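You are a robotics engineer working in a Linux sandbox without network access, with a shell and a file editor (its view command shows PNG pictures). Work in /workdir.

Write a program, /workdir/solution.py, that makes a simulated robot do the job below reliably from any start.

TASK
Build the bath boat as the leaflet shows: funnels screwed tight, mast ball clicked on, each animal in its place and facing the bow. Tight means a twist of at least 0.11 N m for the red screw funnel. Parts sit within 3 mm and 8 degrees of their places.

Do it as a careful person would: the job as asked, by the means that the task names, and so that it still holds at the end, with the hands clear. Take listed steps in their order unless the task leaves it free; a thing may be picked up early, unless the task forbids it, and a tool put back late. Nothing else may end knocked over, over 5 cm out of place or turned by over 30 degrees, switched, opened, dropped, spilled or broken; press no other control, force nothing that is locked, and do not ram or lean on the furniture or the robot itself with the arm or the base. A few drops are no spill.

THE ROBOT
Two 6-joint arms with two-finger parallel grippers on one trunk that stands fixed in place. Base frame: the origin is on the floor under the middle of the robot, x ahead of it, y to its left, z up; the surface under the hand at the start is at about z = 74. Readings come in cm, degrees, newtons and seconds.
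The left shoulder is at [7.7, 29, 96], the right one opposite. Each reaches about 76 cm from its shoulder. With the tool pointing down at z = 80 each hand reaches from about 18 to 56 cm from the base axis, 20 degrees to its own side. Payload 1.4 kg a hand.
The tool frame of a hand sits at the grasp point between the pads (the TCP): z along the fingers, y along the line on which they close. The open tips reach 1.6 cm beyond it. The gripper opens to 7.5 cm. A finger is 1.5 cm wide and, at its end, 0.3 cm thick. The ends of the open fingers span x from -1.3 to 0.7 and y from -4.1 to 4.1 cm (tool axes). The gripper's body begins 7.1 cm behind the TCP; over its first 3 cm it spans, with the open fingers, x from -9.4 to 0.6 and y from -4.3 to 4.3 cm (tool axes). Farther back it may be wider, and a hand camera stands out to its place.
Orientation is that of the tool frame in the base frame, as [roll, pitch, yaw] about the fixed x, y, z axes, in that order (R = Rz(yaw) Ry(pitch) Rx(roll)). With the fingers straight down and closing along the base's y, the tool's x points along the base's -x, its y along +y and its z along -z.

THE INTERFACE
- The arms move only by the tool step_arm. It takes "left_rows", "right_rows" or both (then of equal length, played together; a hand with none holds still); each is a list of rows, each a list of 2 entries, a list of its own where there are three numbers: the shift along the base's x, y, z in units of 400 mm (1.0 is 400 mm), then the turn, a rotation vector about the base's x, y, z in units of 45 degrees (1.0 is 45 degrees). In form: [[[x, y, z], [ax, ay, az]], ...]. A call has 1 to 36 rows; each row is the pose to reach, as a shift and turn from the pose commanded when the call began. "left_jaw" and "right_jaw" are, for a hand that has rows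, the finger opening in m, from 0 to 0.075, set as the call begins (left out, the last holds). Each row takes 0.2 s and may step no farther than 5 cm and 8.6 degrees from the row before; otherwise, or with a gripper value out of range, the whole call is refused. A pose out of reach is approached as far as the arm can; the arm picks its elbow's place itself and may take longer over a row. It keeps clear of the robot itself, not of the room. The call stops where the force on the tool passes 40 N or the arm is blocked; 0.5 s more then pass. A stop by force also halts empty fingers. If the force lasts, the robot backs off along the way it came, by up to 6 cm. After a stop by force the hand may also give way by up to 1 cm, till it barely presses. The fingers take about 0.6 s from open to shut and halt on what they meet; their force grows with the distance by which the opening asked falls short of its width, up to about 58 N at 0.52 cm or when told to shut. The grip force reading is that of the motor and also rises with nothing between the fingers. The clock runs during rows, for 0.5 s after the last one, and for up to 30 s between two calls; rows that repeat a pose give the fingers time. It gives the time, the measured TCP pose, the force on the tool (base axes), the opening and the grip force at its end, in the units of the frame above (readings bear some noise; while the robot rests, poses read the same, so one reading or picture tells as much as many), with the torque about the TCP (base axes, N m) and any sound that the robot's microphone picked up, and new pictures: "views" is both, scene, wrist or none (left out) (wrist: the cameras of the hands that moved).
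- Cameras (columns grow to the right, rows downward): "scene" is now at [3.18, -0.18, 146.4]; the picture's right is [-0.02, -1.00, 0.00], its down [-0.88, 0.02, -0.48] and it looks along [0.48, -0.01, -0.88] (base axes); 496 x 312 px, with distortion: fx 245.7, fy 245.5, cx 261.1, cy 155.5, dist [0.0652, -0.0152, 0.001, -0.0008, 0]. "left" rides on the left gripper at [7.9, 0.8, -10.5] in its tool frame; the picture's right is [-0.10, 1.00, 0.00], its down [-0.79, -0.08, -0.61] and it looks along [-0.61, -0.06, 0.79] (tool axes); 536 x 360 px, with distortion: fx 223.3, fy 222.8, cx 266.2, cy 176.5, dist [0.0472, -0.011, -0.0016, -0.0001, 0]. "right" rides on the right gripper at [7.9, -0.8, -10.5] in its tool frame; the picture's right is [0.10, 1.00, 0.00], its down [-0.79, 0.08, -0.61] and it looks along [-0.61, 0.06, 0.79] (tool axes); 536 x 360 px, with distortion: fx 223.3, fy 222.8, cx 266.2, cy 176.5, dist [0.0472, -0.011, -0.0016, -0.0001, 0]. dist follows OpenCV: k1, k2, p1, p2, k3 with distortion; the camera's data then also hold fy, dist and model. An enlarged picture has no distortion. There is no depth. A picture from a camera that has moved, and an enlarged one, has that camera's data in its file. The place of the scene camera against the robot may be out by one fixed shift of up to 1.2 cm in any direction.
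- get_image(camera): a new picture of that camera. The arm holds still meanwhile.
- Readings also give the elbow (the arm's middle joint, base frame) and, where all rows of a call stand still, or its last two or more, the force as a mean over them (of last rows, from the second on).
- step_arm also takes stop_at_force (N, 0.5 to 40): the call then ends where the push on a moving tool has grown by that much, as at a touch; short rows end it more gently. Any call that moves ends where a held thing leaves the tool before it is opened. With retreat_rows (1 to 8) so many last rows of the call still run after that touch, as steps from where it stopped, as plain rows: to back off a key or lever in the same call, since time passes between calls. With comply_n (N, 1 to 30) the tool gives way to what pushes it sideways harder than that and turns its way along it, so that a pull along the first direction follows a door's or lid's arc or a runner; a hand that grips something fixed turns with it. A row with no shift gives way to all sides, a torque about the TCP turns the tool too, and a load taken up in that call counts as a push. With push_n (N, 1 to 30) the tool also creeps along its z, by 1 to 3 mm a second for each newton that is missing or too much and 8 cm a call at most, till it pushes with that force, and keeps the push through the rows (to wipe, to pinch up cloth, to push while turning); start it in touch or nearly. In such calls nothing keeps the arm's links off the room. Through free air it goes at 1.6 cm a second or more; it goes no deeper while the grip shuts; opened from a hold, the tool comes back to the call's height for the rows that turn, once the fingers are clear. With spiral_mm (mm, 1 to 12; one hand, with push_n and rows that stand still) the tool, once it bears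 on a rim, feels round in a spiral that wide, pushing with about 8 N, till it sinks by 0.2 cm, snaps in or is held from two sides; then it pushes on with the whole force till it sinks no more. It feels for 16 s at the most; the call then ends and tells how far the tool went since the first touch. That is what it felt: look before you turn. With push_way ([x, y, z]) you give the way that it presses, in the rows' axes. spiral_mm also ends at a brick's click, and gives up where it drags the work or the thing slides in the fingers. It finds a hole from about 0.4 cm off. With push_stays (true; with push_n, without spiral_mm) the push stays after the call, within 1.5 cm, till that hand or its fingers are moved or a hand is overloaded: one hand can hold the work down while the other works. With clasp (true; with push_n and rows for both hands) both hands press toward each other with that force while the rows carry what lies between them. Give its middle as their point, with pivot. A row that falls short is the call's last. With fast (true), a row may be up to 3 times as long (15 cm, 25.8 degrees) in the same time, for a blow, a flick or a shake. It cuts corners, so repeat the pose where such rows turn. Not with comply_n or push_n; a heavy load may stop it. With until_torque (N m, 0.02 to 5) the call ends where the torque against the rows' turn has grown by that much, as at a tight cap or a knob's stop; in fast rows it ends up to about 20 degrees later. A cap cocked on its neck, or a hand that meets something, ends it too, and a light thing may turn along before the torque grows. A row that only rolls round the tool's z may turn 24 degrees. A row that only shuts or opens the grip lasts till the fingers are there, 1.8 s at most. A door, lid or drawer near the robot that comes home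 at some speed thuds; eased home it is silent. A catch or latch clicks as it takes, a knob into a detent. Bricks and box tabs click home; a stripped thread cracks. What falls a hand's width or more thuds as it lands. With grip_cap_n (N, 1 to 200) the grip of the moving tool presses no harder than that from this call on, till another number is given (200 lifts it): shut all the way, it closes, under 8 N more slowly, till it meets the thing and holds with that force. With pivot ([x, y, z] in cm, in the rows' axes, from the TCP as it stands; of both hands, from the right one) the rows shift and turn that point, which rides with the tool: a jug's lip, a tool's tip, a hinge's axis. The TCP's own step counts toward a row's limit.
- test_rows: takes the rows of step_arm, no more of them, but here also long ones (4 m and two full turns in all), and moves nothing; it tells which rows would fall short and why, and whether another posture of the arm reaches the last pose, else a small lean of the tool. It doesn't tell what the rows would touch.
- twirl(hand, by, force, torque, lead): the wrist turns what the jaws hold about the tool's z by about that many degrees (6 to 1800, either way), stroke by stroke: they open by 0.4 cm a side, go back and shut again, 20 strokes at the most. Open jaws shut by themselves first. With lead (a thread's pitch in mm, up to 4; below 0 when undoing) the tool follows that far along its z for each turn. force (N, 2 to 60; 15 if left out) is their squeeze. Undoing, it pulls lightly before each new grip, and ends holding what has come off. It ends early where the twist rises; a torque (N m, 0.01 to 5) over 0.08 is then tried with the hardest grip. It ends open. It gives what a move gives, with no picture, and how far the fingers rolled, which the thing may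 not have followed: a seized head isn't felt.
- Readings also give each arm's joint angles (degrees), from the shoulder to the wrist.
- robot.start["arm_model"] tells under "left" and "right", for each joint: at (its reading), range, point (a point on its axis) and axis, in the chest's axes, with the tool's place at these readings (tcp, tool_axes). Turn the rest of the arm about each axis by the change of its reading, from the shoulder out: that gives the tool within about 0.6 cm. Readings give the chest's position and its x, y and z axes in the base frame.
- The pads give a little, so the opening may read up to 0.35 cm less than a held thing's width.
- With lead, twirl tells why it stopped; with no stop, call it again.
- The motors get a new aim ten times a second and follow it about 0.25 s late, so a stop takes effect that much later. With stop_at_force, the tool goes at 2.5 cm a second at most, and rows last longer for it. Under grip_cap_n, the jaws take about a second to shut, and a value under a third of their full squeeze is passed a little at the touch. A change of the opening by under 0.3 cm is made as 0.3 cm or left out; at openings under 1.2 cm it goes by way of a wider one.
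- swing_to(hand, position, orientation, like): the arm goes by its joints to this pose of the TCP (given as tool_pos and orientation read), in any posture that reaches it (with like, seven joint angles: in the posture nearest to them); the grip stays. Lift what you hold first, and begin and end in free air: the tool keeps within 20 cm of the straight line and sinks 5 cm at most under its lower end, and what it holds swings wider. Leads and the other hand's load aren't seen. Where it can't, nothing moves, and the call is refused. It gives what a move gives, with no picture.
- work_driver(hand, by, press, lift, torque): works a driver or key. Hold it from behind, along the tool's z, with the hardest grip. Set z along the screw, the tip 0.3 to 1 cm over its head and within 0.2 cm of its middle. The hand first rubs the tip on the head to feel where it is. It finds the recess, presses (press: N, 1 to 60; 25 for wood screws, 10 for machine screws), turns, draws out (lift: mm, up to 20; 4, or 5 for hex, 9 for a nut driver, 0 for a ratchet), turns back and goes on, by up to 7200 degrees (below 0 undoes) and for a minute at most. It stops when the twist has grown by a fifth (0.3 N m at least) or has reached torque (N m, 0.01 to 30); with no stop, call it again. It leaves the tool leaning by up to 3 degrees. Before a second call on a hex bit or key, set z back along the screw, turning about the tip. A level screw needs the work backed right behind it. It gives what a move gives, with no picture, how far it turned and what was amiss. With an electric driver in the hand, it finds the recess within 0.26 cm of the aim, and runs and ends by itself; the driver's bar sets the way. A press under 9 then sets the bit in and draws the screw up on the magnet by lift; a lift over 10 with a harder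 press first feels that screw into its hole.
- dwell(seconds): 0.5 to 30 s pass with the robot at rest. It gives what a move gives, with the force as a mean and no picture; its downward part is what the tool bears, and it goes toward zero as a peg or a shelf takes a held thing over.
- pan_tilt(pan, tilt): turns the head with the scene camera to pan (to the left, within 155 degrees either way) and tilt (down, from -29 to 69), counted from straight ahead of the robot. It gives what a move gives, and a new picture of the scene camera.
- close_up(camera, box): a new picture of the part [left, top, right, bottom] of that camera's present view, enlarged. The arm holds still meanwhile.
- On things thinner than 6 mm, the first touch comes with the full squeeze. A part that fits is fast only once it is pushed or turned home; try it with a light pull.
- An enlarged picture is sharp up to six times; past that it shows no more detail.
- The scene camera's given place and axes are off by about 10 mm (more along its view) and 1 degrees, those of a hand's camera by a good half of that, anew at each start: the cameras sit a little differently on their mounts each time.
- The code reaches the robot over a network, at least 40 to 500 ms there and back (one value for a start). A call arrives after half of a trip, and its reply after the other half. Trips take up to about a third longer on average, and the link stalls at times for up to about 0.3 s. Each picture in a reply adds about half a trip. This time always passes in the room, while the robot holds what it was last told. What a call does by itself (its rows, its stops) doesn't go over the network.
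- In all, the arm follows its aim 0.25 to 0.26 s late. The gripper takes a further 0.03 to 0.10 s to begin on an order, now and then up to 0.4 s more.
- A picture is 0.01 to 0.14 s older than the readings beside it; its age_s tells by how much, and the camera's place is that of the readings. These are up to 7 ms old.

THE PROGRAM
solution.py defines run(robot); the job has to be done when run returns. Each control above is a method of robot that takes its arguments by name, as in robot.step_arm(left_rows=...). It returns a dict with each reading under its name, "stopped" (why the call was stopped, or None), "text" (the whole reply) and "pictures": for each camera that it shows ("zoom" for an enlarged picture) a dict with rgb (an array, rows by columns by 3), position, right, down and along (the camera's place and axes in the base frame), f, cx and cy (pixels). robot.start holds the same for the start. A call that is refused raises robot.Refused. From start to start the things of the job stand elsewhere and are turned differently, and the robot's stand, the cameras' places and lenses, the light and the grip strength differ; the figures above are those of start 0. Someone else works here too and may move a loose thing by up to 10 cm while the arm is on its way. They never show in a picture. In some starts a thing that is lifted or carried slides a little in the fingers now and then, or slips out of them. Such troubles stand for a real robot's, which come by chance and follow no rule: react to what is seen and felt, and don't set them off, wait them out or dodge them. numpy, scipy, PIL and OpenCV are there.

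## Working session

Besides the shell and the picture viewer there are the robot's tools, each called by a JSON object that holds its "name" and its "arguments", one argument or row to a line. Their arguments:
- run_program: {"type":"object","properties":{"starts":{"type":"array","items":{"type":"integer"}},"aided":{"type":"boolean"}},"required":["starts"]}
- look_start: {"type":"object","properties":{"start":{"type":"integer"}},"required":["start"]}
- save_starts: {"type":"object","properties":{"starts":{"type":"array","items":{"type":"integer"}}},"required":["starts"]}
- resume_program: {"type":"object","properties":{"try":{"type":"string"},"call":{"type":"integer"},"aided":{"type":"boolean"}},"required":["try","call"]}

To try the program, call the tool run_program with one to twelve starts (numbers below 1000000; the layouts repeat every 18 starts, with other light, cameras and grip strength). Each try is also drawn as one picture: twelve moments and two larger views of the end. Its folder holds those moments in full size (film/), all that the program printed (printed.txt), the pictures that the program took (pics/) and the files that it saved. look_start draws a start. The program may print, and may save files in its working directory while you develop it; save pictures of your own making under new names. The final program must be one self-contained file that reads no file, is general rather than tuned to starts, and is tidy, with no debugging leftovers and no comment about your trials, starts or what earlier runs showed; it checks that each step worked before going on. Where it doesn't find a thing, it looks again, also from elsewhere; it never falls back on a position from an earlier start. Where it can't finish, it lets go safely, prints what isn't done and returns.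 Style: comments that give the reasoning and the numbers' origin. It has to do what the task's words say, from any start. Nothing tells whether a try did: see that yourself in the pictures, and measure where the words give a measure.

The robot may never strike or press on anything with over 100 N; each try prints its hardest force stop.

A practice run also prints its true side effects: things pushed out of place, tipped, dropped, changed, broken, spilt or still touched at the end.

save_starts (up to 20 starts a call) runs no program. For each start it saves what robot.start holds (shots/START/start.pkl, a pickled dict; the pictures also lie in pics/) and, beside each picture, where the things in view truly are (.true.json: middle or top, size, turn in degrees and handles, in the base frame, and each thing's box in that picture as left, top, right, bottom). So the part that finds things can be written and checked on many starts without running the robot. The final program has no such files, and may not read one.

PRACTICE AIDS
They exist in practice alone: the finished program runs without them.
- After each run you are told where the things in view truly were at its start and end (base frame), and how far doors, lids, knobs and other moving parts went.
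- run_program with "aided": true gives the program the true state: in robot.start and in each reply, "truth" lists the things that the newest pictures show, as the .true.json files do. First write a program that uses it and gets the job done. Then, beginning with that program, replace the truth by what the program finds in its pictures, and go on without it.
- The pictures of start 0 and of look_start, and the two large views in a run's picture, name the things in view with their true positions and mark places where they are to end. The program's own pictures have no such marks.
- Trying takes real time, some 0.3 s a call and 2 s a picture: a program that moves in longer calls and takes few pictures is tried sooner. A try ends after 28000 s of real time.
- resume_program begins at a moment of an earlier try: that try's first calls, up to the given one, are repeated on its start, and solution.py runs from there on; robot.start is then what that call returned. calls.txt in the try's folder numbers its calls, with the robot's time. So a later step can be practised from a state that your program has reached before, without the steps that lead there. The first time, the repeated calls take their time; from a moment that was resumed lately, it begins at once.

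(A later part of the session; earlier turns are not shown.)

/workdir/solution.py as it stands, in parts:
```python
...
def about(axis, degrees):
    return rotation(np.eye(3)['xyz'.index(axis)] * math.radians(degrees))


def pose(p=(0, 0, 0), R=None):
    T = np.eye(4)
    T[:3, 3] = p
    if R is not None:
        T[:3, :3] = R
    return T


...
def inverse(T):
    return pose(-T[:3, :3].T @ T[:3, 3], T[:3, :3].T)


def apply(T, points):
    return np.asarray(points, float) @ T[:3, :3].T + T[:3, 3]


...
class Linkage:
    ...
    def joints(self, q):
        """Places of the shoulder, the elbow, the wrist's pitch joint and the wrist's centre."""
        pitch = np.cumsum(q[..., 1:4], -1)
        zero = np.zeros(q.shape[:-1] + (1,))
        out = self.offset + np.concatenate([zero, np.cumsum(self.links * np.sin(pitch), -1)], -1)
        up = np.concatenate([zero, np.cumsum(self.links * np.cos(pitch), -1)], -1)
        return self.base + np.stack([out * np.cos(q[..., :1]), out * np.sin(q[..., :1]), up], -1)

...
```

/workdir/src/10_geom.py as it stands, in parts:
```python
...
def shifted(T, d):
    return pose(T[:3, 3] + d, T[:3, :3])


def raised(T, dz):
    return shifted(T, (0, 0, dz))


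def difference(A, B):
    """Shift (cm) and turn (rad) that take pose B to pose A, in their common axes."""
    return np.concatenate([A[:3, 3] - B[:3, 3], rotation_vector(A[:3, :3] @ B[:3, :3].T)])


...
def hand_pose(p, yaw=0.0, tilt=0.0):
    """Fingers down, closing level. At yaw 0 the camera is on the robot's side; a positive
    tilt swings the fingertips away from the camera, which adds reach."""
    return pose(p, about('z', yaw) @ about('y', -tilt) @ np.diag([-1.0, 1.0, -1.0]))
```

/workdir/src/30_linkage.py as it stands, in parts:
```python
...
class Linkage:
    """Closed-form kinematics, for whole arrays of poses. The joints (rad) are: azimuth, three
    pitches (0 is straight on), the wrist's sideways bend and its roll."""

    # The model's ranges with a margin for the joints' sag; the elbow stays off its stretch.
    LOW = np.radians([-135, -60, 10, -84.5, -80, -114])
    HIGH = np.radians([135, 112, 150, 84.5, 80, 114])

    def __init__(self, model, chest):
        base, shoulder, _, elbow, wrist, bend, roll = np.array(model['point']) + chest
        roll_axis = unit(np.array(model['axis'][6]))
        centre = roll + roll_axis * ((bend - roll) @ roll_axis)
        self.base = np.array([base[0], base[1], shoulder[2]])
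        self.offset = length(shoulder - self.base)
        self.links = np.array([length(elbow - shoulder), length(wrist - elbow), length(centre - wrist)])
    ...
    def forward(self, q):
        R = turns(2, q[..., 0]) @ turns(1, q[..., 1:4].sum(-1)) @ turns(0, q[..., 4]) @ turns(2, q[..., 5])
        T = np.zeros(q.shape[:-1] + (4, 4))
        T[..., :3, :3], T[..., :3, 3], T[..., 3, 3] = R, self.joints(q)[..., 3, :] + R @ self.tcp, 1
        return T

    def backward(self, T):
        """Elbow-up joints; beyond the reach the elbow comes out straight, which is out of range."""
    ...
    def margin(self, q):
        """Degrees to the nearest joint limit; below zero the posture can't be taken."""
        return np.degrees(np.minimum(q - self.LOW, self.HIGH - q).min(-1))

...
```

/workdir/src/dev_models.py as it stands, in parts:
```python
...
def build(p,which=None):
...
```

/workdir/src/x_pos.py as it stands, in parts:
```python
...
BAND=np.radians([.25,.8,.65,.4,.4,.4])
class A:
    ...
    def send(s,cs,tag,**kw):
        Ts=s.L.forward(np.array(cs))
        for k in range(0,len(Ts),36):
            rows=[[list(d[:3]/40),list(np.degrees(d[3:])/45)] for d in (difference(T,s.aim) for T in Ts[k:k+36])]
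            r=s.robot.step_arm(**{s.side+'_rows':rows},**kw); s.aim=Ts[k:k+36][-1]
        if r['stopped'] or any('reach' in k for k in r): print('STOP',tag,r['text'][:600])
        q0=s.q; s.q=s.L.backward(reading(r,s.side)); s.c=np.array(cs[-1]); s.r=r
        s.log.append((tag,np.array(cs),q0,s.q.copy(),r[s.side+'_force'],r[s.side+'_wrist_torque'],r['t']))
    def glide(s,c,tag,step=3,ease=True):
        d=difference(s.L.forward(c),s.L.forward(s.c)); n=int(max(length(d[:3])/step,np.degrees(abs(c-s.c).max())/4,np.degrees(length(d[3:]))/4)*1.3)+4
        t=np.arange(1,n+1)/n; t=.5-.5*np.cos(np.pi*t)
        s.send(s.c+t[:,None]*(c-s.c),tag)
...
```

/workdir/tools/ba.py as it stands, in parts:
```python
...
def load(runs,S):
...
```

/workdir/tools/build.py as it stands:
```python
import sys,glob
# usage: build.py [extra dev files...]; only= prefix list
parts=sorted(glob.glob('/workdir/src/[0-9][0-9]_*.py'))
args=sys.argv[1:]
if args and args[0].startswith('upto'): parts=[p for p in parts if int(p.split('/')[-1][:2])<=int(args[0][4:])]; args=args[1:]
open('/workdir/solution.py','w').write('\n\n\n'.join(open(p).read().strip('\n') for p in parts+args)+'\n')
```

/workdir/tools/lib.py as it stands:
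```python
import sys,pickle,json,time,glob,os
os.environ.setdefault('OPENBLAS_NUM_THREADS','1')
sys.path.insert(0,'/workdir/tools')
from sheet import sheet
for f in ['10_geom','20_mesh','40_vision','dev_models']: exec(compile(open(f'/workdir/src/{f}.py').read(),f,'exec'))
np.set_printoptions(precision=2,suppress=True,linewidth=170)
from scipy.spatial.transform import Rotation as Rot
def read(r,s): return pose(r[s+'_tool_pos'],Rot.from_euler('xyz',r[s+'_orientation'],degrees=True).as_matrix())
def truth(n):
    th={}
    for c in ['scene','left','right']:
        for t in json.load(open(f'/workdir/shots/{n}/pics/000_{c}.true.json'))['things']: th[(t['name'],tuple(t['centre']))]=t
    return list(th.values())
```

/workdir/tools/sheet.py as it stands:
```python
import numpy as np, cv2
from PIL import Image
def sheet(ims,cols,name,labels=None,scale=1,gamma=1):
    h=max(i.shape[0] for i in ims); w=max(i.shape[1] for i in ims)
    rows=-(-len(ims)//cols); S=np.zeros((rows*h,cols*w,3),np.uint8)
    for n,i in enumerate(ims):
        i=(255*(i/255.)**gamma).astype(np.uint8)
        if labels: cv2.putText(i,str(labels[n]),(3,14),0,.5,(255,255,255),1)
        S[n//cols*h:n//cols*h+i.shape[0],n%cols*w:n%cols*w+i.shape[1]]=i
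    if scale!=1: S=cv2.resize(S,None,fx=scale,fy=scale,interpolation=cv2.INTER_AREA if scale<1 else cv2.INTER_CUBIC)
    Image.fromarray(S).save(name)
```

```bash
cd /workdir; sed -i 's/LOW = np.radians(\[-135, -60, 10, -84.5, -80, -114\])/LOW = np.radians([-135, -60, 10, -70, -80, -114])/; s/HIGH = np.radians(\[135, 112, 150, 84.5, 80, 114\])/HIGH = np.radians([135, 112, 150, 98, 80, 114])/' src/30_linkage.py; cat runs/007_start*/log.txt | cut -c1-300 | head; cat > tools/t8.py <<'E'
from lib import *
D=pickle.load(open('runs/007_start0/data.pkl','rb'))
log,G=D['left']
for (tag,cs,q0,q,F,M,t),g in list(zip(log,G))[:42]:
    print(f'{tag:10s}','lag',np.degrees(cs[-1]-q),'dq',np.degrees(q-q0) if tag!='go' else g,F if tag in('go','edge') else '')
for n in(0,2,5):
  D=pickle.load(open(f'runs/007_start{n}/data.pkl','rb'))
  for k in D:
    log,G=D[k]; rows=[]
    for i,l in enumerate(log):
        if l[0]=='go':
            a,b=[np.degrees(x[1][-1]-x[3]) for x in log[i+1:i+3]]; d=np.degrees(log[i+3][1][-1]-log[i+3][3])
            rows.append(np.r_[G[i][1:4],(a+b)/2,abs(a-b)/2])
            if n==0 and k=='left': print(rows[-1],log[i+3][0],d-(a+b)/2)
    R=np.array(rows); print(n,k,'mid',R[:,3:9].mean(0),R[:,3:9].std(0),'band',R[:,9:].mean(0),R[:,9:].std(0))
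E
python tools/t8.py
```

```text
park       lag [ 0.41 -0.6   0.59 -0.55  0.35  0.39] dq [ 58.92 -19.88  30.79 -19.98   1.58  38.72] 
go         lag [-0.48  0.46 -0.55 -0.19  0.42  0.26] dq [ 0.    6.31  5.52  0.16 -0.04  0.  ] [-3.3, 2.2, -0.7]
edge       lag [ 0.2  -0.44  0.2   0.44  0.19  0.28] dq [ 0.32 -1.1   1.26  1.37  2.23  1.98] [3.6, -2.3, 1.0]
edge       lag [-0.35  0.51 -0.52 -0.64 -0.62 -0.57] dq [-1.45  3.05 -3.29 -2.92 -3.19 -3.14] [-3.6, 2.7, -1.1]
stair      lag [-0.22  0.18 -0.2  -0.43 -0.37 -0.32] dq [-0.01 -0.03 -0.02  0.04 -0.   -0.01] 
stair      lag [-0.12 -0.15  0.1  -0.2  -0.12 -0.08] dq [ 0.02 -0.01 -0.01  0.02  0.    0.02] 
stair      lag [-0.06 -0.47  0.35  0.    0.04  0.1 ] dq [ 0.06 -0.03  0.05  0.04  0.09  0.07] 
stair      lag [ 0.14 -0.66  0.29  0.25  0.34  0.41] dq [-0.08 -0.16  0.37  0.01 -0.05 -0.05] 
stair      lag [ 0.08 -0.58  0.33  0.37  0.32  0.19] dq [ 0.18 -0.44  0.25  0.13  0.27  0.46] 
stair      lag [ 0.07 -0.36 -0.01  0.7   0.24  0.12] dq [ 0.13 -0.57  0.64 -0.08  0.33  0.32] 
stair      lag [ 0.14 -0.46  0.02  0.83  0.47  0.31] dq [ 0.05 -0.25  0.28  0.12  0.02  0.06] 
stair      lag [ 0.23 -0.46  0.18  0.67  0.31  0.32] dq [ 0.03 -0.35  0.14  0.41  0.41  0.24] 
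fine       lag [ 0.21 -0.44  0.1   0.73  0.45  0.33] dq [ 0.06 -0.08  0.14  0.03 -0.05  0.06] 
fine       lag [ 0.3  -0.29  0.14  0.62  0.53  0.46] dq [-0.04 -0.21  0.02  0.18 -0.01 -0.04] 
fine       lag [ 0.34 -0.36  0.19  0.72  0.61  0.54] dq [ 0.    0.    0.02 -0.02  0.    0.  ] 
fine       lag [ 0.32 -0.17 -0.12  0.91  0.69  0.56] dq [ 0.06 -0.25  0.36 -0.11  0.01  0.06] 
fine       lag [ 0.38 -0.28 -0.04  0.4   0.31  0.3 ] dq [-0.02  0.05 -0.02  0.6   0.46  0.34] 
fine       lag [ 0.37 -0.31  0.06  0.27  0.38  0.42] dq [ 0.04 -0.03 -0.04  0.2   0.01 -0.04] 
fine       lag [ 0.35 -0.25  0.06  0.36  0.39  0.45] dq [ 0.06 -0.12  0.06 -0.01  0.07  0.05] 
fine       lag [ 0.14 -0.34  0.12  0.35  0.16  0.36] dq [0.26 0.03 0.   0.1  0.32 0.17] 
wait       lag [ 0.12 -0.33  0.11  0.35  0.16  0.34] dq [ 0.02 -0.01  0.01  0.    0.    0.02] 
go         lag [ 0.26  0.54 -0.71  0.07 -0.66 -0.25] dq [0.   7.08 5.54 0.2  0.23 0.  ] [-4.8, 1.0, -0.4]
edge       lag [ 0.24 -0.19 -0.21  0.69  0.46  0.26] dq [ 1.02 -1.27  1.49  1.38  0.88  1.49] [-0.8, -1.3, -1.6]
edge       lag [-0.2   0.9  -0.88 -0.44 -0.6  -0.29] dq [-1.56  2.91 -3.33 -2.87 -2.94 -3.45] [-6.2, 3.0, -1.1]
stair      lag [-0.04  0.55 -0.56 -0.24 -0.34  0.  ] dq [-0.04 -0.01 -0.02  0.05 -0.01 -0.04] 
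stair      lag [ 0.02  0.22 -0.25 -0.09 -0.08  0.25] dq [ 0.06 -0.02 -0.01  0.11 -0.02  0.  ] 
stair      lag [ 0.08 -0.18  0.13  0.1   0.16  0.14] dq [ 0.07  0.05 -0.07  0.06  0.01  0.36] 
stair      lag [ 0.18 -0.45  0.11  0.39  0.35  0.41] dq [ 0.01 -0.08  0.32 -0.05  0.07 -0.02] 
stair      lag [ 0.22 -0.51 -0.06  0.66  0.3   0.12] dq [ 0.08 -0.29  0.47 -0.02  0.3   0.54] 
stair      lag [ 0.23 -0.65  0.16  0.51  0.4   0.34] dq [ 0.12 -0.22  0.08  0.4   0.15  0.03] 
stair      lag [ 0.3  -0.42 -0.01  0.79  0.51  0.15] dq [ 0.04 -0.58  0.47 -0.03  0.15  0.44] 
stair      lag [ 0.37 -0.81  0.31  0.3   0.52  0.45] dq [ 0.05  0.04 -0.02  0.74  0.24 -0.05] 
fine       lag [ 0.39 -0.84  0.34  0.19  0.54  0.54] dq [ 0.02 -0.03  0.03  0.19  0.06 -0.01] 
fine       lag [ 0.41 -0.88  0.41  0.26  0.61  0.6 ] dq [ 0.02 -0.01 -0.01  0.01  0.    0.02] 
fine       lag [ 0.44 -0.62  0.12  0.14  0.65  0.63] dq [ 0.02 -0.32  0.35  0.21  0.05  0.05] 
fine       lag [ 0.48 -0.68  0.2   0.19  0.73  0.71] dq [ 0.   -0.   -0.02  0.02  0.    0.  ] 
fine       lag [ 0.39 -0.67  0.24  0.28  0.59  0.15] dq [ 0.13 -0.07  0.01 -0.    0.22  0.63] 
fine       lag [ 0.41 -0.49  0.17  0.31  0.65  0.26] dq [ 0.02 -0.25  0.14  0.05  0.02 -0.03] 
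fine       lag [ 0.44 -0.61  0.29  0.19  0.68  0.36] dq [ 0.    0.07 -0.07  0.19  0.05 -0.02] 
fine       lag [ 0.37 -0.54  0.08  0.26  0.8   0.43] dq [ 0.12 -0.14  0.27  0.02 -0.04  0.02] 
wait       lag [ 0.31 -0.53  0.06  0.27  0.69  0.37] dq [ 0.06 -0.01  0.02 -0.01  0.1   0.05] 
go         lag [ 0.34  0.82 -0.7  -0.33  0.7   0.25] dq [ 0.    9.42  5.88  0.5  -0.18  0.  ] [-7.5, -0.4, -1.7]
[ 6.31  5.52  0.16 -0.08  0.03 -0.16 -0.1  -0.22 -0.15  0.28  0.47  0.36  0.54  0.4   0.43] stair [-0.15  0.15 -0.04 -0.33 -0.15 -0.17]
[ 7.08  5.54  0.2   0.02  0.35 -0.54  0.13 -0.07 -0.02  0.22  0.55  0.33  0.57  0.53  0.27] stair [-0.06  0.2  -0.02 -0.36 -0.28  0.02]
[ 9.42  5.88  0.5   0.05  0.19 -0.67  0.34  0.08  0.23  0.3   0.6   0.14  0.7   0.64  0.42] stair [-0.17  0.23  0.24 -0.55 -0.43 -0.27]
[ 5.15  5.76  0.4   0.25  0.04 -0.17  0.04  0.04  0.29  0.39  0.46  0.53  0.31  0.76  0.47] dither6,1 [-0.07 -0.28  0.29  0.01 -0.21 -0.25]
[ 6.01  5.41  0.06  0.04 -0.07 -0.09 -0.11  0.01 -0.08  0.35  0.51  0.56  0.47  0.52  0.35] dither10,1 [ 0.05 -0.05 -0.18  0.02 -0.07  0.05]
[ 9.43  5.84  0.41  0.13  0.22 -0.55  0.36  0.27  0.17  0.32  0.92  0.65  0.38  0.59  0.45] dither16,1 [ 0.09 -0.07  0.2  -0.32 -0.15  0.07]
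[ 5.53  5.83  0.52  0.09 -0.17  0.06 -0.27 -0.01  0.23  0.46  0.34  0.32  0.51  0.76  0.53] dither6,2 [-0.08  0.14 -0.23  0.45 -0.16 -0.08]
[ 9.35  5.92  0.49  0.14 -0.13 -0.09  0.11  0.04  0.05  0.3   0.59  0.18  0.37  0.65  0.41] dither10,2 [ 0.08 -0.05  0.15 -0.3   0.05  0.03]
[11.21  5.92  0.49  0.11 -0.48  0.3  -0.3  -0.02  0.21  0.28  0.82  0.07  0.02  0.54  0.34] dither16,2 [ 0.01  0.55 -0.26  0.02  0.04 -0.11]
0 left mid [ 0.08 -0.   -0.21  0.02  0.01  0.1 ] [0.09 0.23 0.3  0.22 0.12 0.15] band [0.32 0.58 0.35 0.43 0.6  0.41] [0.07 0.17 0.19 0.18 0.11 0.07]
0 right mid [-0.02  0.01 -0.09 -0.07  0.07 -0.05] [0.06 0.11 0.1  0.1  0.1  0.07] band [0.28 0.52 0.45 0.6  0.46 0.48] [0.08 0.2  0.11 0.07 0.14 0.11]
2 left mid [ 0.02 -0.11 -0.09 -0.11 -0.05  0.03] [0.07 0.11 0.14 0.08 0.2  0.09] band [0.31 0.62 0.34 0.42 0.56 0.49] [0.03 0.09 0.16 0.13 0.09 0.1 ]
2 right mid [-0.01 -0.09 -0.02 -0.14  0.02 -0.05] [0.06 0.16 0.16 0.1  0.1  0.09] band [0.33 0.63 0.45 0.52 0.5  0.48] [0.05 0.17 0.11 0.11 0.13 0.04]
5 left mid [ 0.04 -0.1  -0.09 -0.08  0.    0.06] [0.1  0.1  0.19 0.17 0.18 0.13] band [0.29 0.54 0.3  0.52 0.55 0.38] [0.06 0.16 0.1  0.13 0.09 0.09]
5 right mid [-0.   -0.11  0.07 -0.23  0.02 -0.03] [0.1  0.15 0.19 0.14 0.17 0.08] band [0.26 0.61 0.5  0.4  0.46 0.43] [0.05 0.2  0.19 0.12 0.12 0.09]
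```

```bash
cd /workdir; python - <<'E'
s=open('src/x_pos.py').read()
s=s[:s.index('def run')]+'''BAND=np.radians([.3,.58,.4,.48,.53,.45])
def run(robot):
    sys.stdout=open('log.txt','w'); rng=np.random.default_rng(1)
    arms={k:A(robot,k) for k in('left','right')}; sg={'left':1,'right':-1}
    for k,a in arms.items(): a.glide(a.L.backward(hand_pose((28,42*sg[k],96),20*sg[k],10)),'park')
    for k,a in arms.items():
        for p,yaw,tilt in[((34,5*sg[k],90),-90,0),((44,-3*sg[k],92),-30*sg[k],10),((27,0,83),-40*sg[k],0)]:
            T=hand_pose(p,yaw if k=='left' else abs(yaw),tilt); a.glide(a.L.backward(raised(T,10 if p[2]<90 else 2)),'go'); a.glide(a.L.backward(T),'go')
            for name,rise,n,side in[('a',1.2,1,1),('b',1.2,3,1),('c',1.2,6,1),('d',.6,1,.5),('e',2.4,4,1.5)]:
                E=[]
                for i in range(6):
                    G=shifted(T,rng.uniform(-1,1,3)*(.2,.2,.4)); q=a.L.backward(G); d=a.L.backward(raised(G,rise))-q
                    d[[0,4,5]]=np.radians([.5,-1.2,1.])*side; s=np.sign(d)
                    rows=[q+d*.5+s*BAND]+[q+d+s*BAND]*2+[q+d*(1-(j+1)/n)-s*BAND for j in range(n)]
                    a.send(rows,name); E.append(np.r_[difference(a.L.forward(a.q),G)[:3]*10,np.degrees(a.q-q)])
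                E=np.array(E); print(k,p,name,'mm',E[:,:3].mean(0),'sd',E[:,:3].std(0,ddof=1),E[:,3:].std(0,ddof=1))
            a.glide(a.L.backward(raised(T,10 if p[2]<90 else 2)),'go')
        a.glide(a.L.backward(hand_pose((28,42*sg[k],96),20*sg[k],10)),'park')
'''
open('src/x_pos.py','w').write(s)
E
python tools/build.py upto30 src/x_pos.py
```

```text
(no output)
```

{"name": "run_program", "arguments": {
  "starts": [5]
}}

```text
start 5: the program ran to its end; ended at 440 s after 204 calls; force stops 0; side effects: none; picture: runs/008_start5/film.png
truly, at the start (base frame, cm): blue boat hull middle [52.9, 5.1, 80.1], turned -91.0 degrees; steel ballast bar middle [35.3, 24.9, 74.8], turned 69.0 degrees; red paddle wheel middle [36.4, 34.7, 76.1], turned -117.0 degrees; cream boat deck middle [38.0, 5.0, 75.4], turned -87.0 degrees; white boat cabin middle [64.3, 19.5, 76.0], turned 102.0 degrees; green cabin roof middle [57.2, 32.1, 74.5], turned 80.0 degrees; brown boat mast middle [32.5, -23.5, 80.3], turned -77.0 degrees; striped lifebuoy middle [59.0, -29.3, 74.6], turned -159.0 degrees; striped lifebuoy middle [56.8, -18.2, 74.6], turned 106.0 degrees; yellow pennant middle [39.6, -36.6, 75.5], turned 158.0 degrees; giraffe body middle [66.6, 2.9, 77.4], turned 78.0 degrees; giraffe head middle [63.8, -19.8, 75.8], turned -74.0 degrees; lion body middle [48.5, -31.5, 76.3], turned -162.0 degrees; lion head middle [70.1, -3.8, 75.8], turned 159.0 degrees; fox body middle [37.5, -12.9, 76.3], turned -115.0 degrees; fox head middle [39.2, -18.8, 75.7], turned 162.0 degrees
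truly, at the end (base frame, cm): blue boat hull middle [52.9, 5.1, 80.1], turned -91.0 degrees; steel ballast bar middle [35.3, 24.9, 74.8], turned 69.0 degrees; red paddle wheel middle [36.4, 34.7, 76.1], turned -117.0 degrees; cream boat deck middle [38.0, 5.0, 75.4], turned -87.0 degrees; white boat cabin middle [64.3, 19.5, 76.0], turned 102.0 degrees; green cabin roof middle [57.2, 32.1, 74.5], turned 80.0 degrees; brown boat mast middle [32.5, -23.5, 80.3], turned -77.0 degrees; striped lifebuoy middle [59.0, -29.3, 74.6], turned -159.0 degrees; striped lifebuoy middle [56.8, -18.2, 74.6], turned 106.0 degrees; yellow pennant middle [39.6, -36.6, 75.5], turned 158.0 degrees; giraffe body middle [66.6, 2.9, 77.4], turned 78.0 degrees; giraffe head middle [63.8, -19.8, 75.8], turned -74.0 degrees; lion body middle [48.5, -31.5, 76.3], turned -162.0 degrees; lion head middle [70.1, -3.8, 75.8], turned 159.0 degrees; fox body middle [37.5, -12.9, 76.3], turned -115.0 degrees; fox head middle [39.2, -18.8, 75.7], turned 162.0 degrees
```

```bash
cd /workdir; cut -c1-200 runs/008_start5/log.txt
```

```text
left (34, 5, 90) a mm [ 1.02 -1.11  0.88] sd [0.24 0.62 1.07] [0.06 0.19 0.15 0.07 0.1  0.16]
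left (34, 5, 90) b mm [-0.24 -0.31 -0.48] sd [0.34 0.24 0.44] [0.05 0.13 0.16 0.15 0.13 0.15]
left (34, 5, 90) c mm [-0.23 -0.75 -0.27] sd [0.57 0.56 1.18] [0.06 0.21 0.35 0.32 0.11 0.12]
left (34, 5, 90) d mm [ 0.15 -1.48 -1.79] sd [0.95 0.46 1.65] [0.09 0.31 0.32 0.18 0.13 0.12]
left (34, 5, 90) e mm [-0.14 -1.21  0.27] sd [0.48 0.48 0.86] [0.07 0.22 0.34 0.31 0.07 0.12]
left (44, -3, 92) a mm [-6.14  5.8  -2.46] sd [0.54 1.11 2.06] [0.08 0.77 1.64 0.79 0.07 0.17]
left (44, -3, 92) b mm [-6.49  4.75 -4.78] sd [0.97 0.91 1.35] [0.04 1.22 2.62 1.26 0.07 0.07]
left (44, -3, 92) c mm [-6.79  5.14 -5.73] sd [0.72 1.16 4.67] [0.06 1.63 2.52 1.29 0.05 0.19]
left (44, -3, 92) d mm [-7.19  4.17 -2.82] sd [1.81 1.65 2.02] [0.1  0.69 1.29 0.51 0.13 0.12]
left (44, -3, 92) e mm [-5.97  4.45 -4.13] sd [0.94 0.64 1.98] [0.04 1.3  2.39 1.21 0.09 0.1 ]
left (27, 0, 83) a mm [ 1.94 -1.97  2.59] sd [0.65 1.14 0.68] [0.12 0.22 0.42 0.27 0.11 0.19]
left (27, 0, 83) b mm [ 0.41 -1.06  0.92] sd [0.63 0.34 0.97] [0.11 0.11 0.16 0.2  0.12 0.1 ]
left (27, 0, 83) c mm [ 0.44 -1.09  0.91] sd [0.41 0.54 1.11] [0.05 0.21 0.21 0.19 0.16 0.16]
left (27, 0, 83) d mm [ 0.78 -1.87  0.95] sd [1.07 0.75 0.62] [0.14 0.19 0.28 0.23 0.07 0.12]
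left (27, 0, 83) e mm [ 0.55 -1.52  1.11] sd [0.55 0.63 0.52] [0.11 0.09 0.12 0.2  0.18 0.06]
right (34, -5, 90) a mm [1.33 1.09 2.01] sd [0.92 0.97 0.57] [0.15 0.23 0.3  0.12 0.17 0.11]
right (34, -5, 90) b mm [ 1.12 -0.01  0.01] sd [0.42 0.34 0.74] [0.02 0.14 0.22 0.18 0.06 0.09]
right (34, -5, 90) c mm [ 1.07 -0.   -0.28] sd [0.55 0.66 0.99] [0.05 0.17 0.23 0.23 0.07 0.11]
right (34, -5, 90) d mm [ 1.38  0.19 -1.64] sd [0.53 0.74 1.79] [0.06 0.15 0.31 0.23 0.08 0.1 ]
right (34, -5, 90) e mm [1.31 0.2  0.38] sd [0.34 0.48 0.37] [0.04 0.16 0.17 0.09 0.05 0.09]
right (44, 3, 92) a mm [-5.63 -5.05 -1.44] sd [2.2  1.58 2.97] [0.06 0.85 1.8  0.94 0.11 0.1 ]
right (44, 3, 92) b mm [-5.71 -5.98 -6.39] sd [2.49 1.77 5.28] [0.07 0.48 1.2  0.47 0.14 0.13]
right (44, 3, 92) c mm [-4.39 -4.99 -3.4 ] sd [1.98 2.09 2.04] [0.09 0.65 1.48 0.77 0.11 0.16]
right (44, 3, 92) d mm [-5.58 -5.65 -5.98] sd [1.97 1.64 6.56] [0.07 0.97 1.02 0.65 0.15 0.09]
right (44, 3, 92) e mm [-4.52 -6.17 -4.55] sd [1.58 2.2  2.4 ] [0.07 1.11 2.68 1.13 0.11 0.13]
right (27, 0, 83) a mm [2.24 0.57 1.26] sd [0.62 0.32 1.06] [0.08 0.12 0.1  0.14 0.09 0.08]
right (27, 0, 83) b mm [1.43 0.14 0.61] sd [0.48 0.45 0.69] [0.09 0.14 0.21 0.15 0.14 0.1 ]
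right (27, 0, 83) c mm [ 1.38 -0.22  0.56] sd [0.59 0.44 0.93] [0.08 0.27 0.3  0.2  0.11 0.1 ]
right (27, 0, 83) d mm [ 0.64  0.07 -0.64] sd [0.49 0.28 0.6 ] [0.06 0.19 0.24 0.27 0.07 0.12]
right (27, 0, 83) e mm [ 1.27 -0.47 -0.33] sd [0.63 0.49 0.26] [0.1  0.16 0.25 0.2  0.11 0.13]
```

```bash
cd /workdir
python - <<'E'
s=open('src/x_pos.py').read()
s=s[:s.index('def run')]+'''import os,json
def run(robot):
    sys.stdout=open('log.txt','w'); n=int(os.getcwd().split('start')[-1]); rng=np.random.default_rng(n); th={}
    for c in ['scene','left','right']:
        for t in json.load(open(f'/workdir/shots/{n}/pics/000_{c}.true.json'))['things']: th[t['name']]=t
    arms={k:A(robot,k) for k in('left','right')}; sg={'left':1,'right':-1}; shots=[]
    def shot(cam,tag,box=None):
        r=robot.get_image(camera=cam) if box is None else robot.close_up(camera=cam,box=[float(b) for b in box])
        p=dict(r['pictures']['zoom' if box is not None else cam]); p.update(cam=cam,tag=tag,r={a:b for a,b in last[0].items() if a not in('pictures','truth')}); shots.append(p)
    last=[None]
    def park(k): arms[k].glide(arms[k].L.backward(hand_pose((22,46*sg[k],98),45*sg[k],15)),'park'); last[0]=arms[k].r
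    def stroke(a,T,**kw):
        q=a.L.backward(T); d=a.L.backward(raised(T,1.2))-q; d[[0,4,5]]=np.radians([.5,-1.2,1.]); s=np.sign(d)
        a.glide(q+d,'go'); a.send([q+d+s*BAND]*2+[q+d*(1-(j+1)/3)-s*BAND for j in range(3)],'s',**kw); last[0]=a.r
    def jaw(a,w): a.send([a.c]*5,'j',**{a.side+'_jaw':w/100}); last[0]=a.r
    park('left');park('right')
    for pan,tilt in[(0,52),(28,52),(-28,52)]:
        robot.pan_tilt(pan=pan,tilt=tilt); shot('scene','scene')
        if pan==0:
            for x in range(4):
                for y in range(2): shot('scene','tile',[x*110,60+y*90,x*110+165,60+y*90+104])
    for k,a in arms.items():
        stroke(a,hand_pose((30,8*sg[k],93),-40*sg[k],5))
        for w in(7.5,5,3,1.5,0,7.5):
            jaw(a,w); shot(k,'own'); shot(k,'own',[119,120,417,320])
        c=0
        for i in range(3000):
            T=hand_pose((rng.uniform(22,62),rng.uniform(-18,25)*sg[k],rng.uniform(89,99)),rng.uniform(-150,70)*sg[k],rng.uniform(-25,35))@pose(R=about('x',rng.uniform(-20,20)))
            q=a.L.backward(T); C=T@pose((7.9,0,-10.5),about('y',-37.5)); ok=0
            for nm in('blue boat hull','cream boat deck'):
                X=apply(inverse(C),np.array(th[nm]['centre'])*(1,1,0)+(0,0,76)); ok+= 2<np.degrees(np.arctan2(-X[0],X[2]))*-1<26 and abs(X[1]/X[2])<.4 and X[2]<38
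            if a.L.margin(q)>5 and q[2]>.45 and ok and C[2,3]>93 and np.hypot(T[0,3]-6,T[1,3]-30*sg[k])>24 and not(T[0,3]>52 and T[1,3]>8):
                U=a.L.forward(a.q); stroke(a,T); shot(k,'cal'); c+=1
                if c==14: break
        park(k)
    if n==2:
        l,r=arms['left'],arms['right']
        stroke(l,hand_pose((38,6,96),-45,0))
        for yaw in(0,-45,-90,-135):
            stroke(l,hand_pose((36,6,96),yaw,0)); stroke(r,hand_pose((30,-4,94),80,60))
            for w in(7.5,0): jaw(l,w); last[0]=dict(last[0]); shot('right','grip')
    pickle.dump(([],shots,dict(robot.start)),open('data.pkl','wb'))
'''
open('src/x_cal.py','w').write(s)
E
python tools/build.py upto30 src/x_cal.py; python - <<'E'
exec(open('/workdir/solution.py').read())
st=pickle.load(open('/workdir/shots/0/start.pkl','rb'))
L=Linkage(st['arm_model']['right'],np.array([0,0,96.]))
for T in[hand_pose((30,-4,94),80,60),hand_pose((22,-46,98),-45,15),hand_pose((30,-8,93),40,5)]:
    q=L.backward(T); print(np.degrees(q),L.margin(q),apply(T,[7.9,0,-10.5]),apply(T,[-9,0,-8]))
E
```

```text
[ 32.58  -9.36 125.52  14.32 -39.62 -28.55] 24.482603357370653 [ 27.74 -16.85  92.41] [ 29.58  -6.39 105.79]
[-45.   -14.35 102.59  76.76   0.     0.  ] 21.238271613001622 [ 14.68 -38.68 106.1 ] [ 26.68 -50.68 108.06]
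[42.3  17.48 81.32 76.2   0.2   2.3 ] 21.797423799495057 [ 23.27 -13.65 102.77] [ 36.33  -2.69 101.75]
```

```bash
cd /workdir; sed -i 's/hand_pose((30,-4,94),80,60)/hand_pose((31,-9,94),78,76)/' src/x_cal.py; python tools/build.py upto30 src/x_cal.py; python - <<'E'
exec(open('/workdir/solution.py').read())
st=pickle.load(open('/workdir/shots/0/start.pkl','rb'))
L=Linkage(st['arm_model']['right'],np.array([0,0,96.]))
for T in[hand_pose((31,-9,94),78,76)]:
    q=L.backward(T); print(np.degrees(q),L.margin(q),apply(T,[7.9,0,-10.5]),apply(T,[-9,0,-8]),L.joints(q))
E
```

```text
[ 15.96 -11.32 141.05 -11.73 -58.98 -24.5 ] 8.953512234550612 [ 28.48 -20.83  88.87] [ 29.84 -14.46 104.67] [[  7.92 -29.45  96.  ]
 [  2.94 -30.87 121.88]
 [ 21.59 -25.54 105.77]
 [ 27.87 -23.74 102.3 ]]
```

{"name": "run_program", "arguments": {
  "starts": [2,3,8,13]
}}

```text
start 2: the program ran to its end; ended at 369 s after 185 calls; force stops 0; side effects: none; picture: runs/009_start2/film.png
truly, at the start (base frame, cm): blue boat hull middle [51.8, -6.9, 80.1], turned -94.0 degrees; steel ballast bar middle [27.6, 24.1, 74.8], turned -97.0 degrees; cream boat deck middle [35.4, -5.9, 75.4], turned -82.0 degrees; white boat cabin middle [33.8, 32.5, 76.0], turned -16.0 degrees; green cabin roof middle [37.1, 21.5, 74.5], turned 35.0 degrees; brown boat mast middle [39.4, -37.2, 80.3], turned -83.0 degrees; striped lifebuoy middle [38.8, -43.4, 74.6], turned 113.0 degrees; striped lifebuoy middle [66.0, -27.5, 74.6], turned -107.0 degrees; yellow pennant middle [37.1, -31.1, 75.5], turned -140.0 degrees; giraffe body middle [45.5, -45.0, 77.4], turned -128.0 degrees; giraffe head middle [48.1, -57.9, 75.8], turned 165.0 degrees; lion body middle [48.4, -28.3, 76.3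], turned 144.0 degrees; lion head middle [68.5, -35.1, 75.8], turned 3.0 degrees; fox body middle [51.2, -34.5, 76.3], turned 91.0 degrees; fox head middle [28.6, -41.1, 75.7], turned 52.0 degrees; red screw funnel middle [45.6, 14.1, 75.8], turned 12.0 degrees
truly, at the end (base frame, cm): blue boat hull middle [51.8, -6.9, 80.1], turned -94.0 degrees; steel ballast bar middle [27.6, 24.1, 74.8], turned -97.0 degrees; red paddle wheel middle [54.2, 29.1, 76.1], turned -40.0 degrees; cream boat deck middle [35.4, -5.9, 75.4], turned -82.0 degrees; white boat cabin middle [33.8, 32.5, 76.0], turned -16.0 degrees; green cabin roof middle [37.1, 21.5, 74.5], turned 35.0 degrees; brown boat mast middle [39.4, -37.2, 80.3], turned -83.0 degrees; striped lifebuoy middle [66.0, -27.5, 74.6], turned -107.0 degrees; giraffe body middle [45.5, -45.0, 77.4], turned -128.0 degrees; giraffe head middle [48.1, -57.9, 75.8], turned 165.0 degrees; lion body middle [48.4, -28.3, 76.3], turned 144.0 degrees; lion head middle [68.5, -35.1, 75.8], turned 3.0 degrees; fox body middle [51.2, -34.5, 76.3], turned 91.0 degrees; red screw funnel middle [45.6, 14.1, 75.8], turned 12.0 degrees; red screw funnel middle [46.2, 25.1, 75.8], turned -148.0 degrees; red mast ball middle [58.8, 16.4, 74.9], turned 163.0 degrees

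start 3: the program ran to its end; ended at 329 s after 149 calls; force stops 0; side effects: none; picture: runs/009_start3/film.png
truly, at the start (base frame, cm): blue boat hull middle [60.9, -5.7, 80.1], turned -82.0 degrees; steel ballast bar middle [65.2, 35.8, 74.8], turned 32.0 degrees; red paddle wheel middle [64.0, 25.9, 76.1], turned -119.0 degrees; cream boat deck middle [43.2, -6.0, 75.4], turned -83.0 degrees; white boat cabin middle [54.8, 41.0, 76.0], turned -131.0 degrees; green cabin roof middle [52.1, 20.6, 74.5], turned 102.0 degrees; brown boat mast middle [51.6, -41.7, 80.3], turned -116.0 degrees; striped lifebuoy middle [47.1, -24.8, 74.6], turned -173.0 degrees; striped lifebuoy middle [71.0, -46.4, 74.6], turned -52.0 degrees; yellow pennant middle [39.1, -43.1, 75.5], turned 54.0 degrees; giraffe body middle [54.0, -36.4, 77.4], turned -10.0 degrees; giraffe head middle [73.5, -33.0, 75.8], turned 20.0 degrees; lion body middle [63.3, -31.3, 76.3], turned -92.0 degrees; lion head middle [55.0, -30.3, 75.8], turned -4.0 degrees; fox body middle [40.6, -29.8, 76.3], turned -96.0 degrees; fox head middle [49.3, -30.0, 75.7], turned 175.0 degrees
truly, at the end (base frame, cm): blue boat hull middle [60.9, -5.7, 80.1], turned -82.0 degrees; steel ballast bar middle [65.2, 35.8, 74.8], turned 32.0 degrees; red paddle wheel middle [64.0, 25.9, 76.1], turned -119.0 degrees; cream boat deck middle [43.2, -6.0, 75.4], turned -83.0 degrees; white boat cabin middle [54.8, 41.0, 76.0], turned -131.0 degrees; green cabin roof middle [52.1, 20.6, 74.5], turned 102.0 degrees; brown boat mast middle [51.6, -41.7, 80.3], turned -116.0 degrees; striped lifebuoy middle [47.1, -24.8, 74.6], turned -173.0 degrees; striped lifebuoy middle [71.0, -46.4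, 74.6], turned -52.0 degrees; yellow pennant middle [39.1, -43.1, 75.5], turned 54.0 degrees; giraffe body middle [54.0, -36.4, 77.4], turned -10.0 degrees; giraffe head middle [73.5, -33.0, 75.8], turned 20.0 degrees; lion body middle [63.3, -31.3, 76.3], turned -92.0 degrees; lion head middle [55.0, -30.3, 75.8], turned -4.0 degrees; fox body middle [40.6, -29.8, 76.3], turned -96.0 degrees; fox head middle [49.3, -30.0, 75.7], turned 175.0 degrees

start 8: the program ran to its end; ended at 324 s after 152 calls; force stops 0; side effects: none; picture: runs/009_start8/film.png
truly, at the start (base frame, cm): blue boat hull middle [64.3, 2.7, 80.1], turned -2.0 degrees; steel ballast bar middle [54.9, 38.0, 74.8], turned 69.0 degrees; red paddle wheel middle [27.6, 27.8, 76.1], turned 56.0 degrees; cream boat deck middle [32.5, 2.8, 75.4], turned -89.0 degrees; white boat cabin middle [38.8, 43.5, 76.0], turned 27.0 degrees; green cabin roof middle [52.9, 21.6, 74.5], turned -142.0 degrees; brown boat mast middle [37.1, -33.2, 80.3], turned -99.0 degrees; striped lifebuoy middle [32.8, -17.0, 74.6], turned -100.0 degrees; striped lifebuoy middle [31.0, -25.2, 74.6], turned 163.0 degrees; yellow pennant middle [47.4, -30.4, 75.5], turned 130.0 degrees; giraffe body middle [56.1, -8.3, 77.4], turned -39.0 degrees; giraffe head middle [45.0, -18.0, 75.8], turned -173.0 degrees; lion body middle [62.6, -37.0, 76.3], turned 119.0 degrees; lion head middle [55.3, -33.8, 75.8], turned 11.0 degrees; fox body middle [53.3, -15.6, 76.3], turned 30.0 degrees; fox head middle [38.2, -43.1, 75.7], turned -171.0 degrees
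truly, at the end (base frame, cm): blue boat hull middle [64.3, 2.7, 80.1], turned -2.0 degrees; steel ballast bar middle [54.9, 38.0, 74.8], turned 69.0 degrees; red paddle wheel middle [27.6, 27.8, 76.1], turned 56.0 degrees; cream boat deck middle [32.5, 2.8, 75.4], turned -89.0 degrees; white boat cabin middle [38.8, 43.5, 76.0], turned 27.0 degrees; green cabin roof middle [52.9, 21.6, 74.5], turned -142.0 degrees; brown boat mast middle [37.1, -33.2, 80.3], turned -99.0 degrees; striped lifebuoy middle [32.8, -17.0, 74.6], turned -100.0 degrees; striped lifebuoy middle [31.0, -25.2, 74.6], turned 163.0 degrees; yellow pennant middle [47.4, -30.4, 75.5], turned 130.0 degrees; giraffe body middle [56.1, -8.3, 77.4], turned -39.0 degrees; giraffe head middle [45.0, -18.0, 75.8], turned -173.0 degrees; lion body middle [62.6, -37.0, 76.3], turned 119.0 degrees; lion head middle [55.3, -33.8, 75.8], turned 11.0 degrees; fox body middle [53.3, -15.6, 76.3], turned 30.0 degrees; fox head middle [38.2, -43.1, 75.7], turned -171.0 degrees

start 13: the program ran to its end; ended at 321 s after 149 calls; force stops 0; side effects: none; picture: runs/009_start13/film.png
truly, at the start (base frame, cm): blue boat hull middle [52.2, 3.7, 80.1], turned -87.0 degrees; steel ballast bar middle [37.3, 26.8, 74.8], turned -27.0 degrees; red paddle wheel middle [35.7, 35.7, 76.1], turned 179.0 degrees; cream boat deck middle [34.0, 4.5, 75.4], turned -100.0 degrees; white boat cabin middle [55.2, 31.2, 76.0], turned -94.0 degrees; green cabin roof middle [40.4, 53.4, 74.5], turned -163.0 degrees; brown boat mast middle [38.8, -34.1, 80.3], turned -91.0 degrees; striped lifebuoy middle [51.3, -20.5, 74.6], turned 78.0 degrees; striped lifebuoy middle [30.7, -23.1, 74.6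], turned 178.0 degrees; yellow pennant middle [28.6, -38.9, 75.5], turned 5.0 degrees; giraffe body middle [30.0, -33.4, 77.4], turned 82.0 degrees; giraffe head middle [41.4, -17.7, 75.8], turned 11.0 degrees; lion body middle [71.3, -3.5, 76.3], turned -99.0 degrees; lion head middle [62.6, -28.4, 75.8], turned -5.0 degrees; fox body middle [40.6, -39.3, 76.3], turned 41.0 degrees; fox head middle [41.7, -27.9, 75.7], turned -128.0 degrees
truly, at the end (base frame, cm): blue boat hull middle [52.2, 3.7, 80.1], turned -87.0 degrees; steel ballast bar middle [37.3, 26.8, 74.8], turned -27.0 degrees; red paddle wheel middle [35.7, 35.7, 76.1], turned 179.0 degrees; cream boat deck middle [34.0, 4.5, 75.4], turned -100.0 degrees; white boat cabin middle [55.2, 31.2, 76.0], turned -94.0 degrees; green cabin roof middle [40.4, 53.4, 74.5], turned -163.0 degrees; brown boat mast middle [38.8, -34.1, 80.3], turned -91.0 degrees; striped lifebuoy middle [51.3, -20.5, 74.6], turned 78.0 degrees; striped lifebuoy middle [30.7, -23.1, 74.6], turned 178.0 degrees; yellow pennant middle [28.6, -38.9, 75.5], turned 5.0 degrees; giraffe body middle [30.0, -33.4, 77.4], turned 82.0 degrees; giraffe head middle [41.4, -17.7, 75.8], turned 11.0 degrees; lion body middle [71.3, -3.5, 76.3], turned -99.0 degrees; lion head middle [62.6, -28.4, 75.8], turned -5.0 degrees; fox body middle [40.6, -39.3, 76.3], turned 41.0 degrees; fox head middle [41.7, -27.9, 75.7], turned -128.0 degrees
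```

```bash
cd /workdir; cat runs/009_*/log.txt | cut -c1-300 | head -5; cat > tools/t5.py <<'E'
from lib import *
ims=[]
log,shots,st=pickle.load(open('runs/009_start2/data.pkl','rb'))
g=[s for s in shots if s['tag']=='grip']
ims+=[cv2.resize(s['rgb'][:240,90:447],None,fx=1.5,fy=1.5,interpolation=cv2.INTER_CUBIC) for s in g[::2]][:3]
for n in(3,8,13):
    log,shots,st=pickle.load(open(f'runs/009_start{n}/data.pkl','rb'))
    ims.append([s for s in shots if s['tag']=='own'][5]['rgb'])
sheet(ims,3,'pics/a.png',gamma=.6)
E
python tools/t5.py
```

```text
STOP s t: 307.3
left_tool_pos: [38.36, 6.83, 97.37]
left_orientation: [178.9, 0.7, 135.2]
left_force: [-5.1, 4.1, -3.0]
left_wrist_torque: [-0.06, 0.0, 0.06]
```

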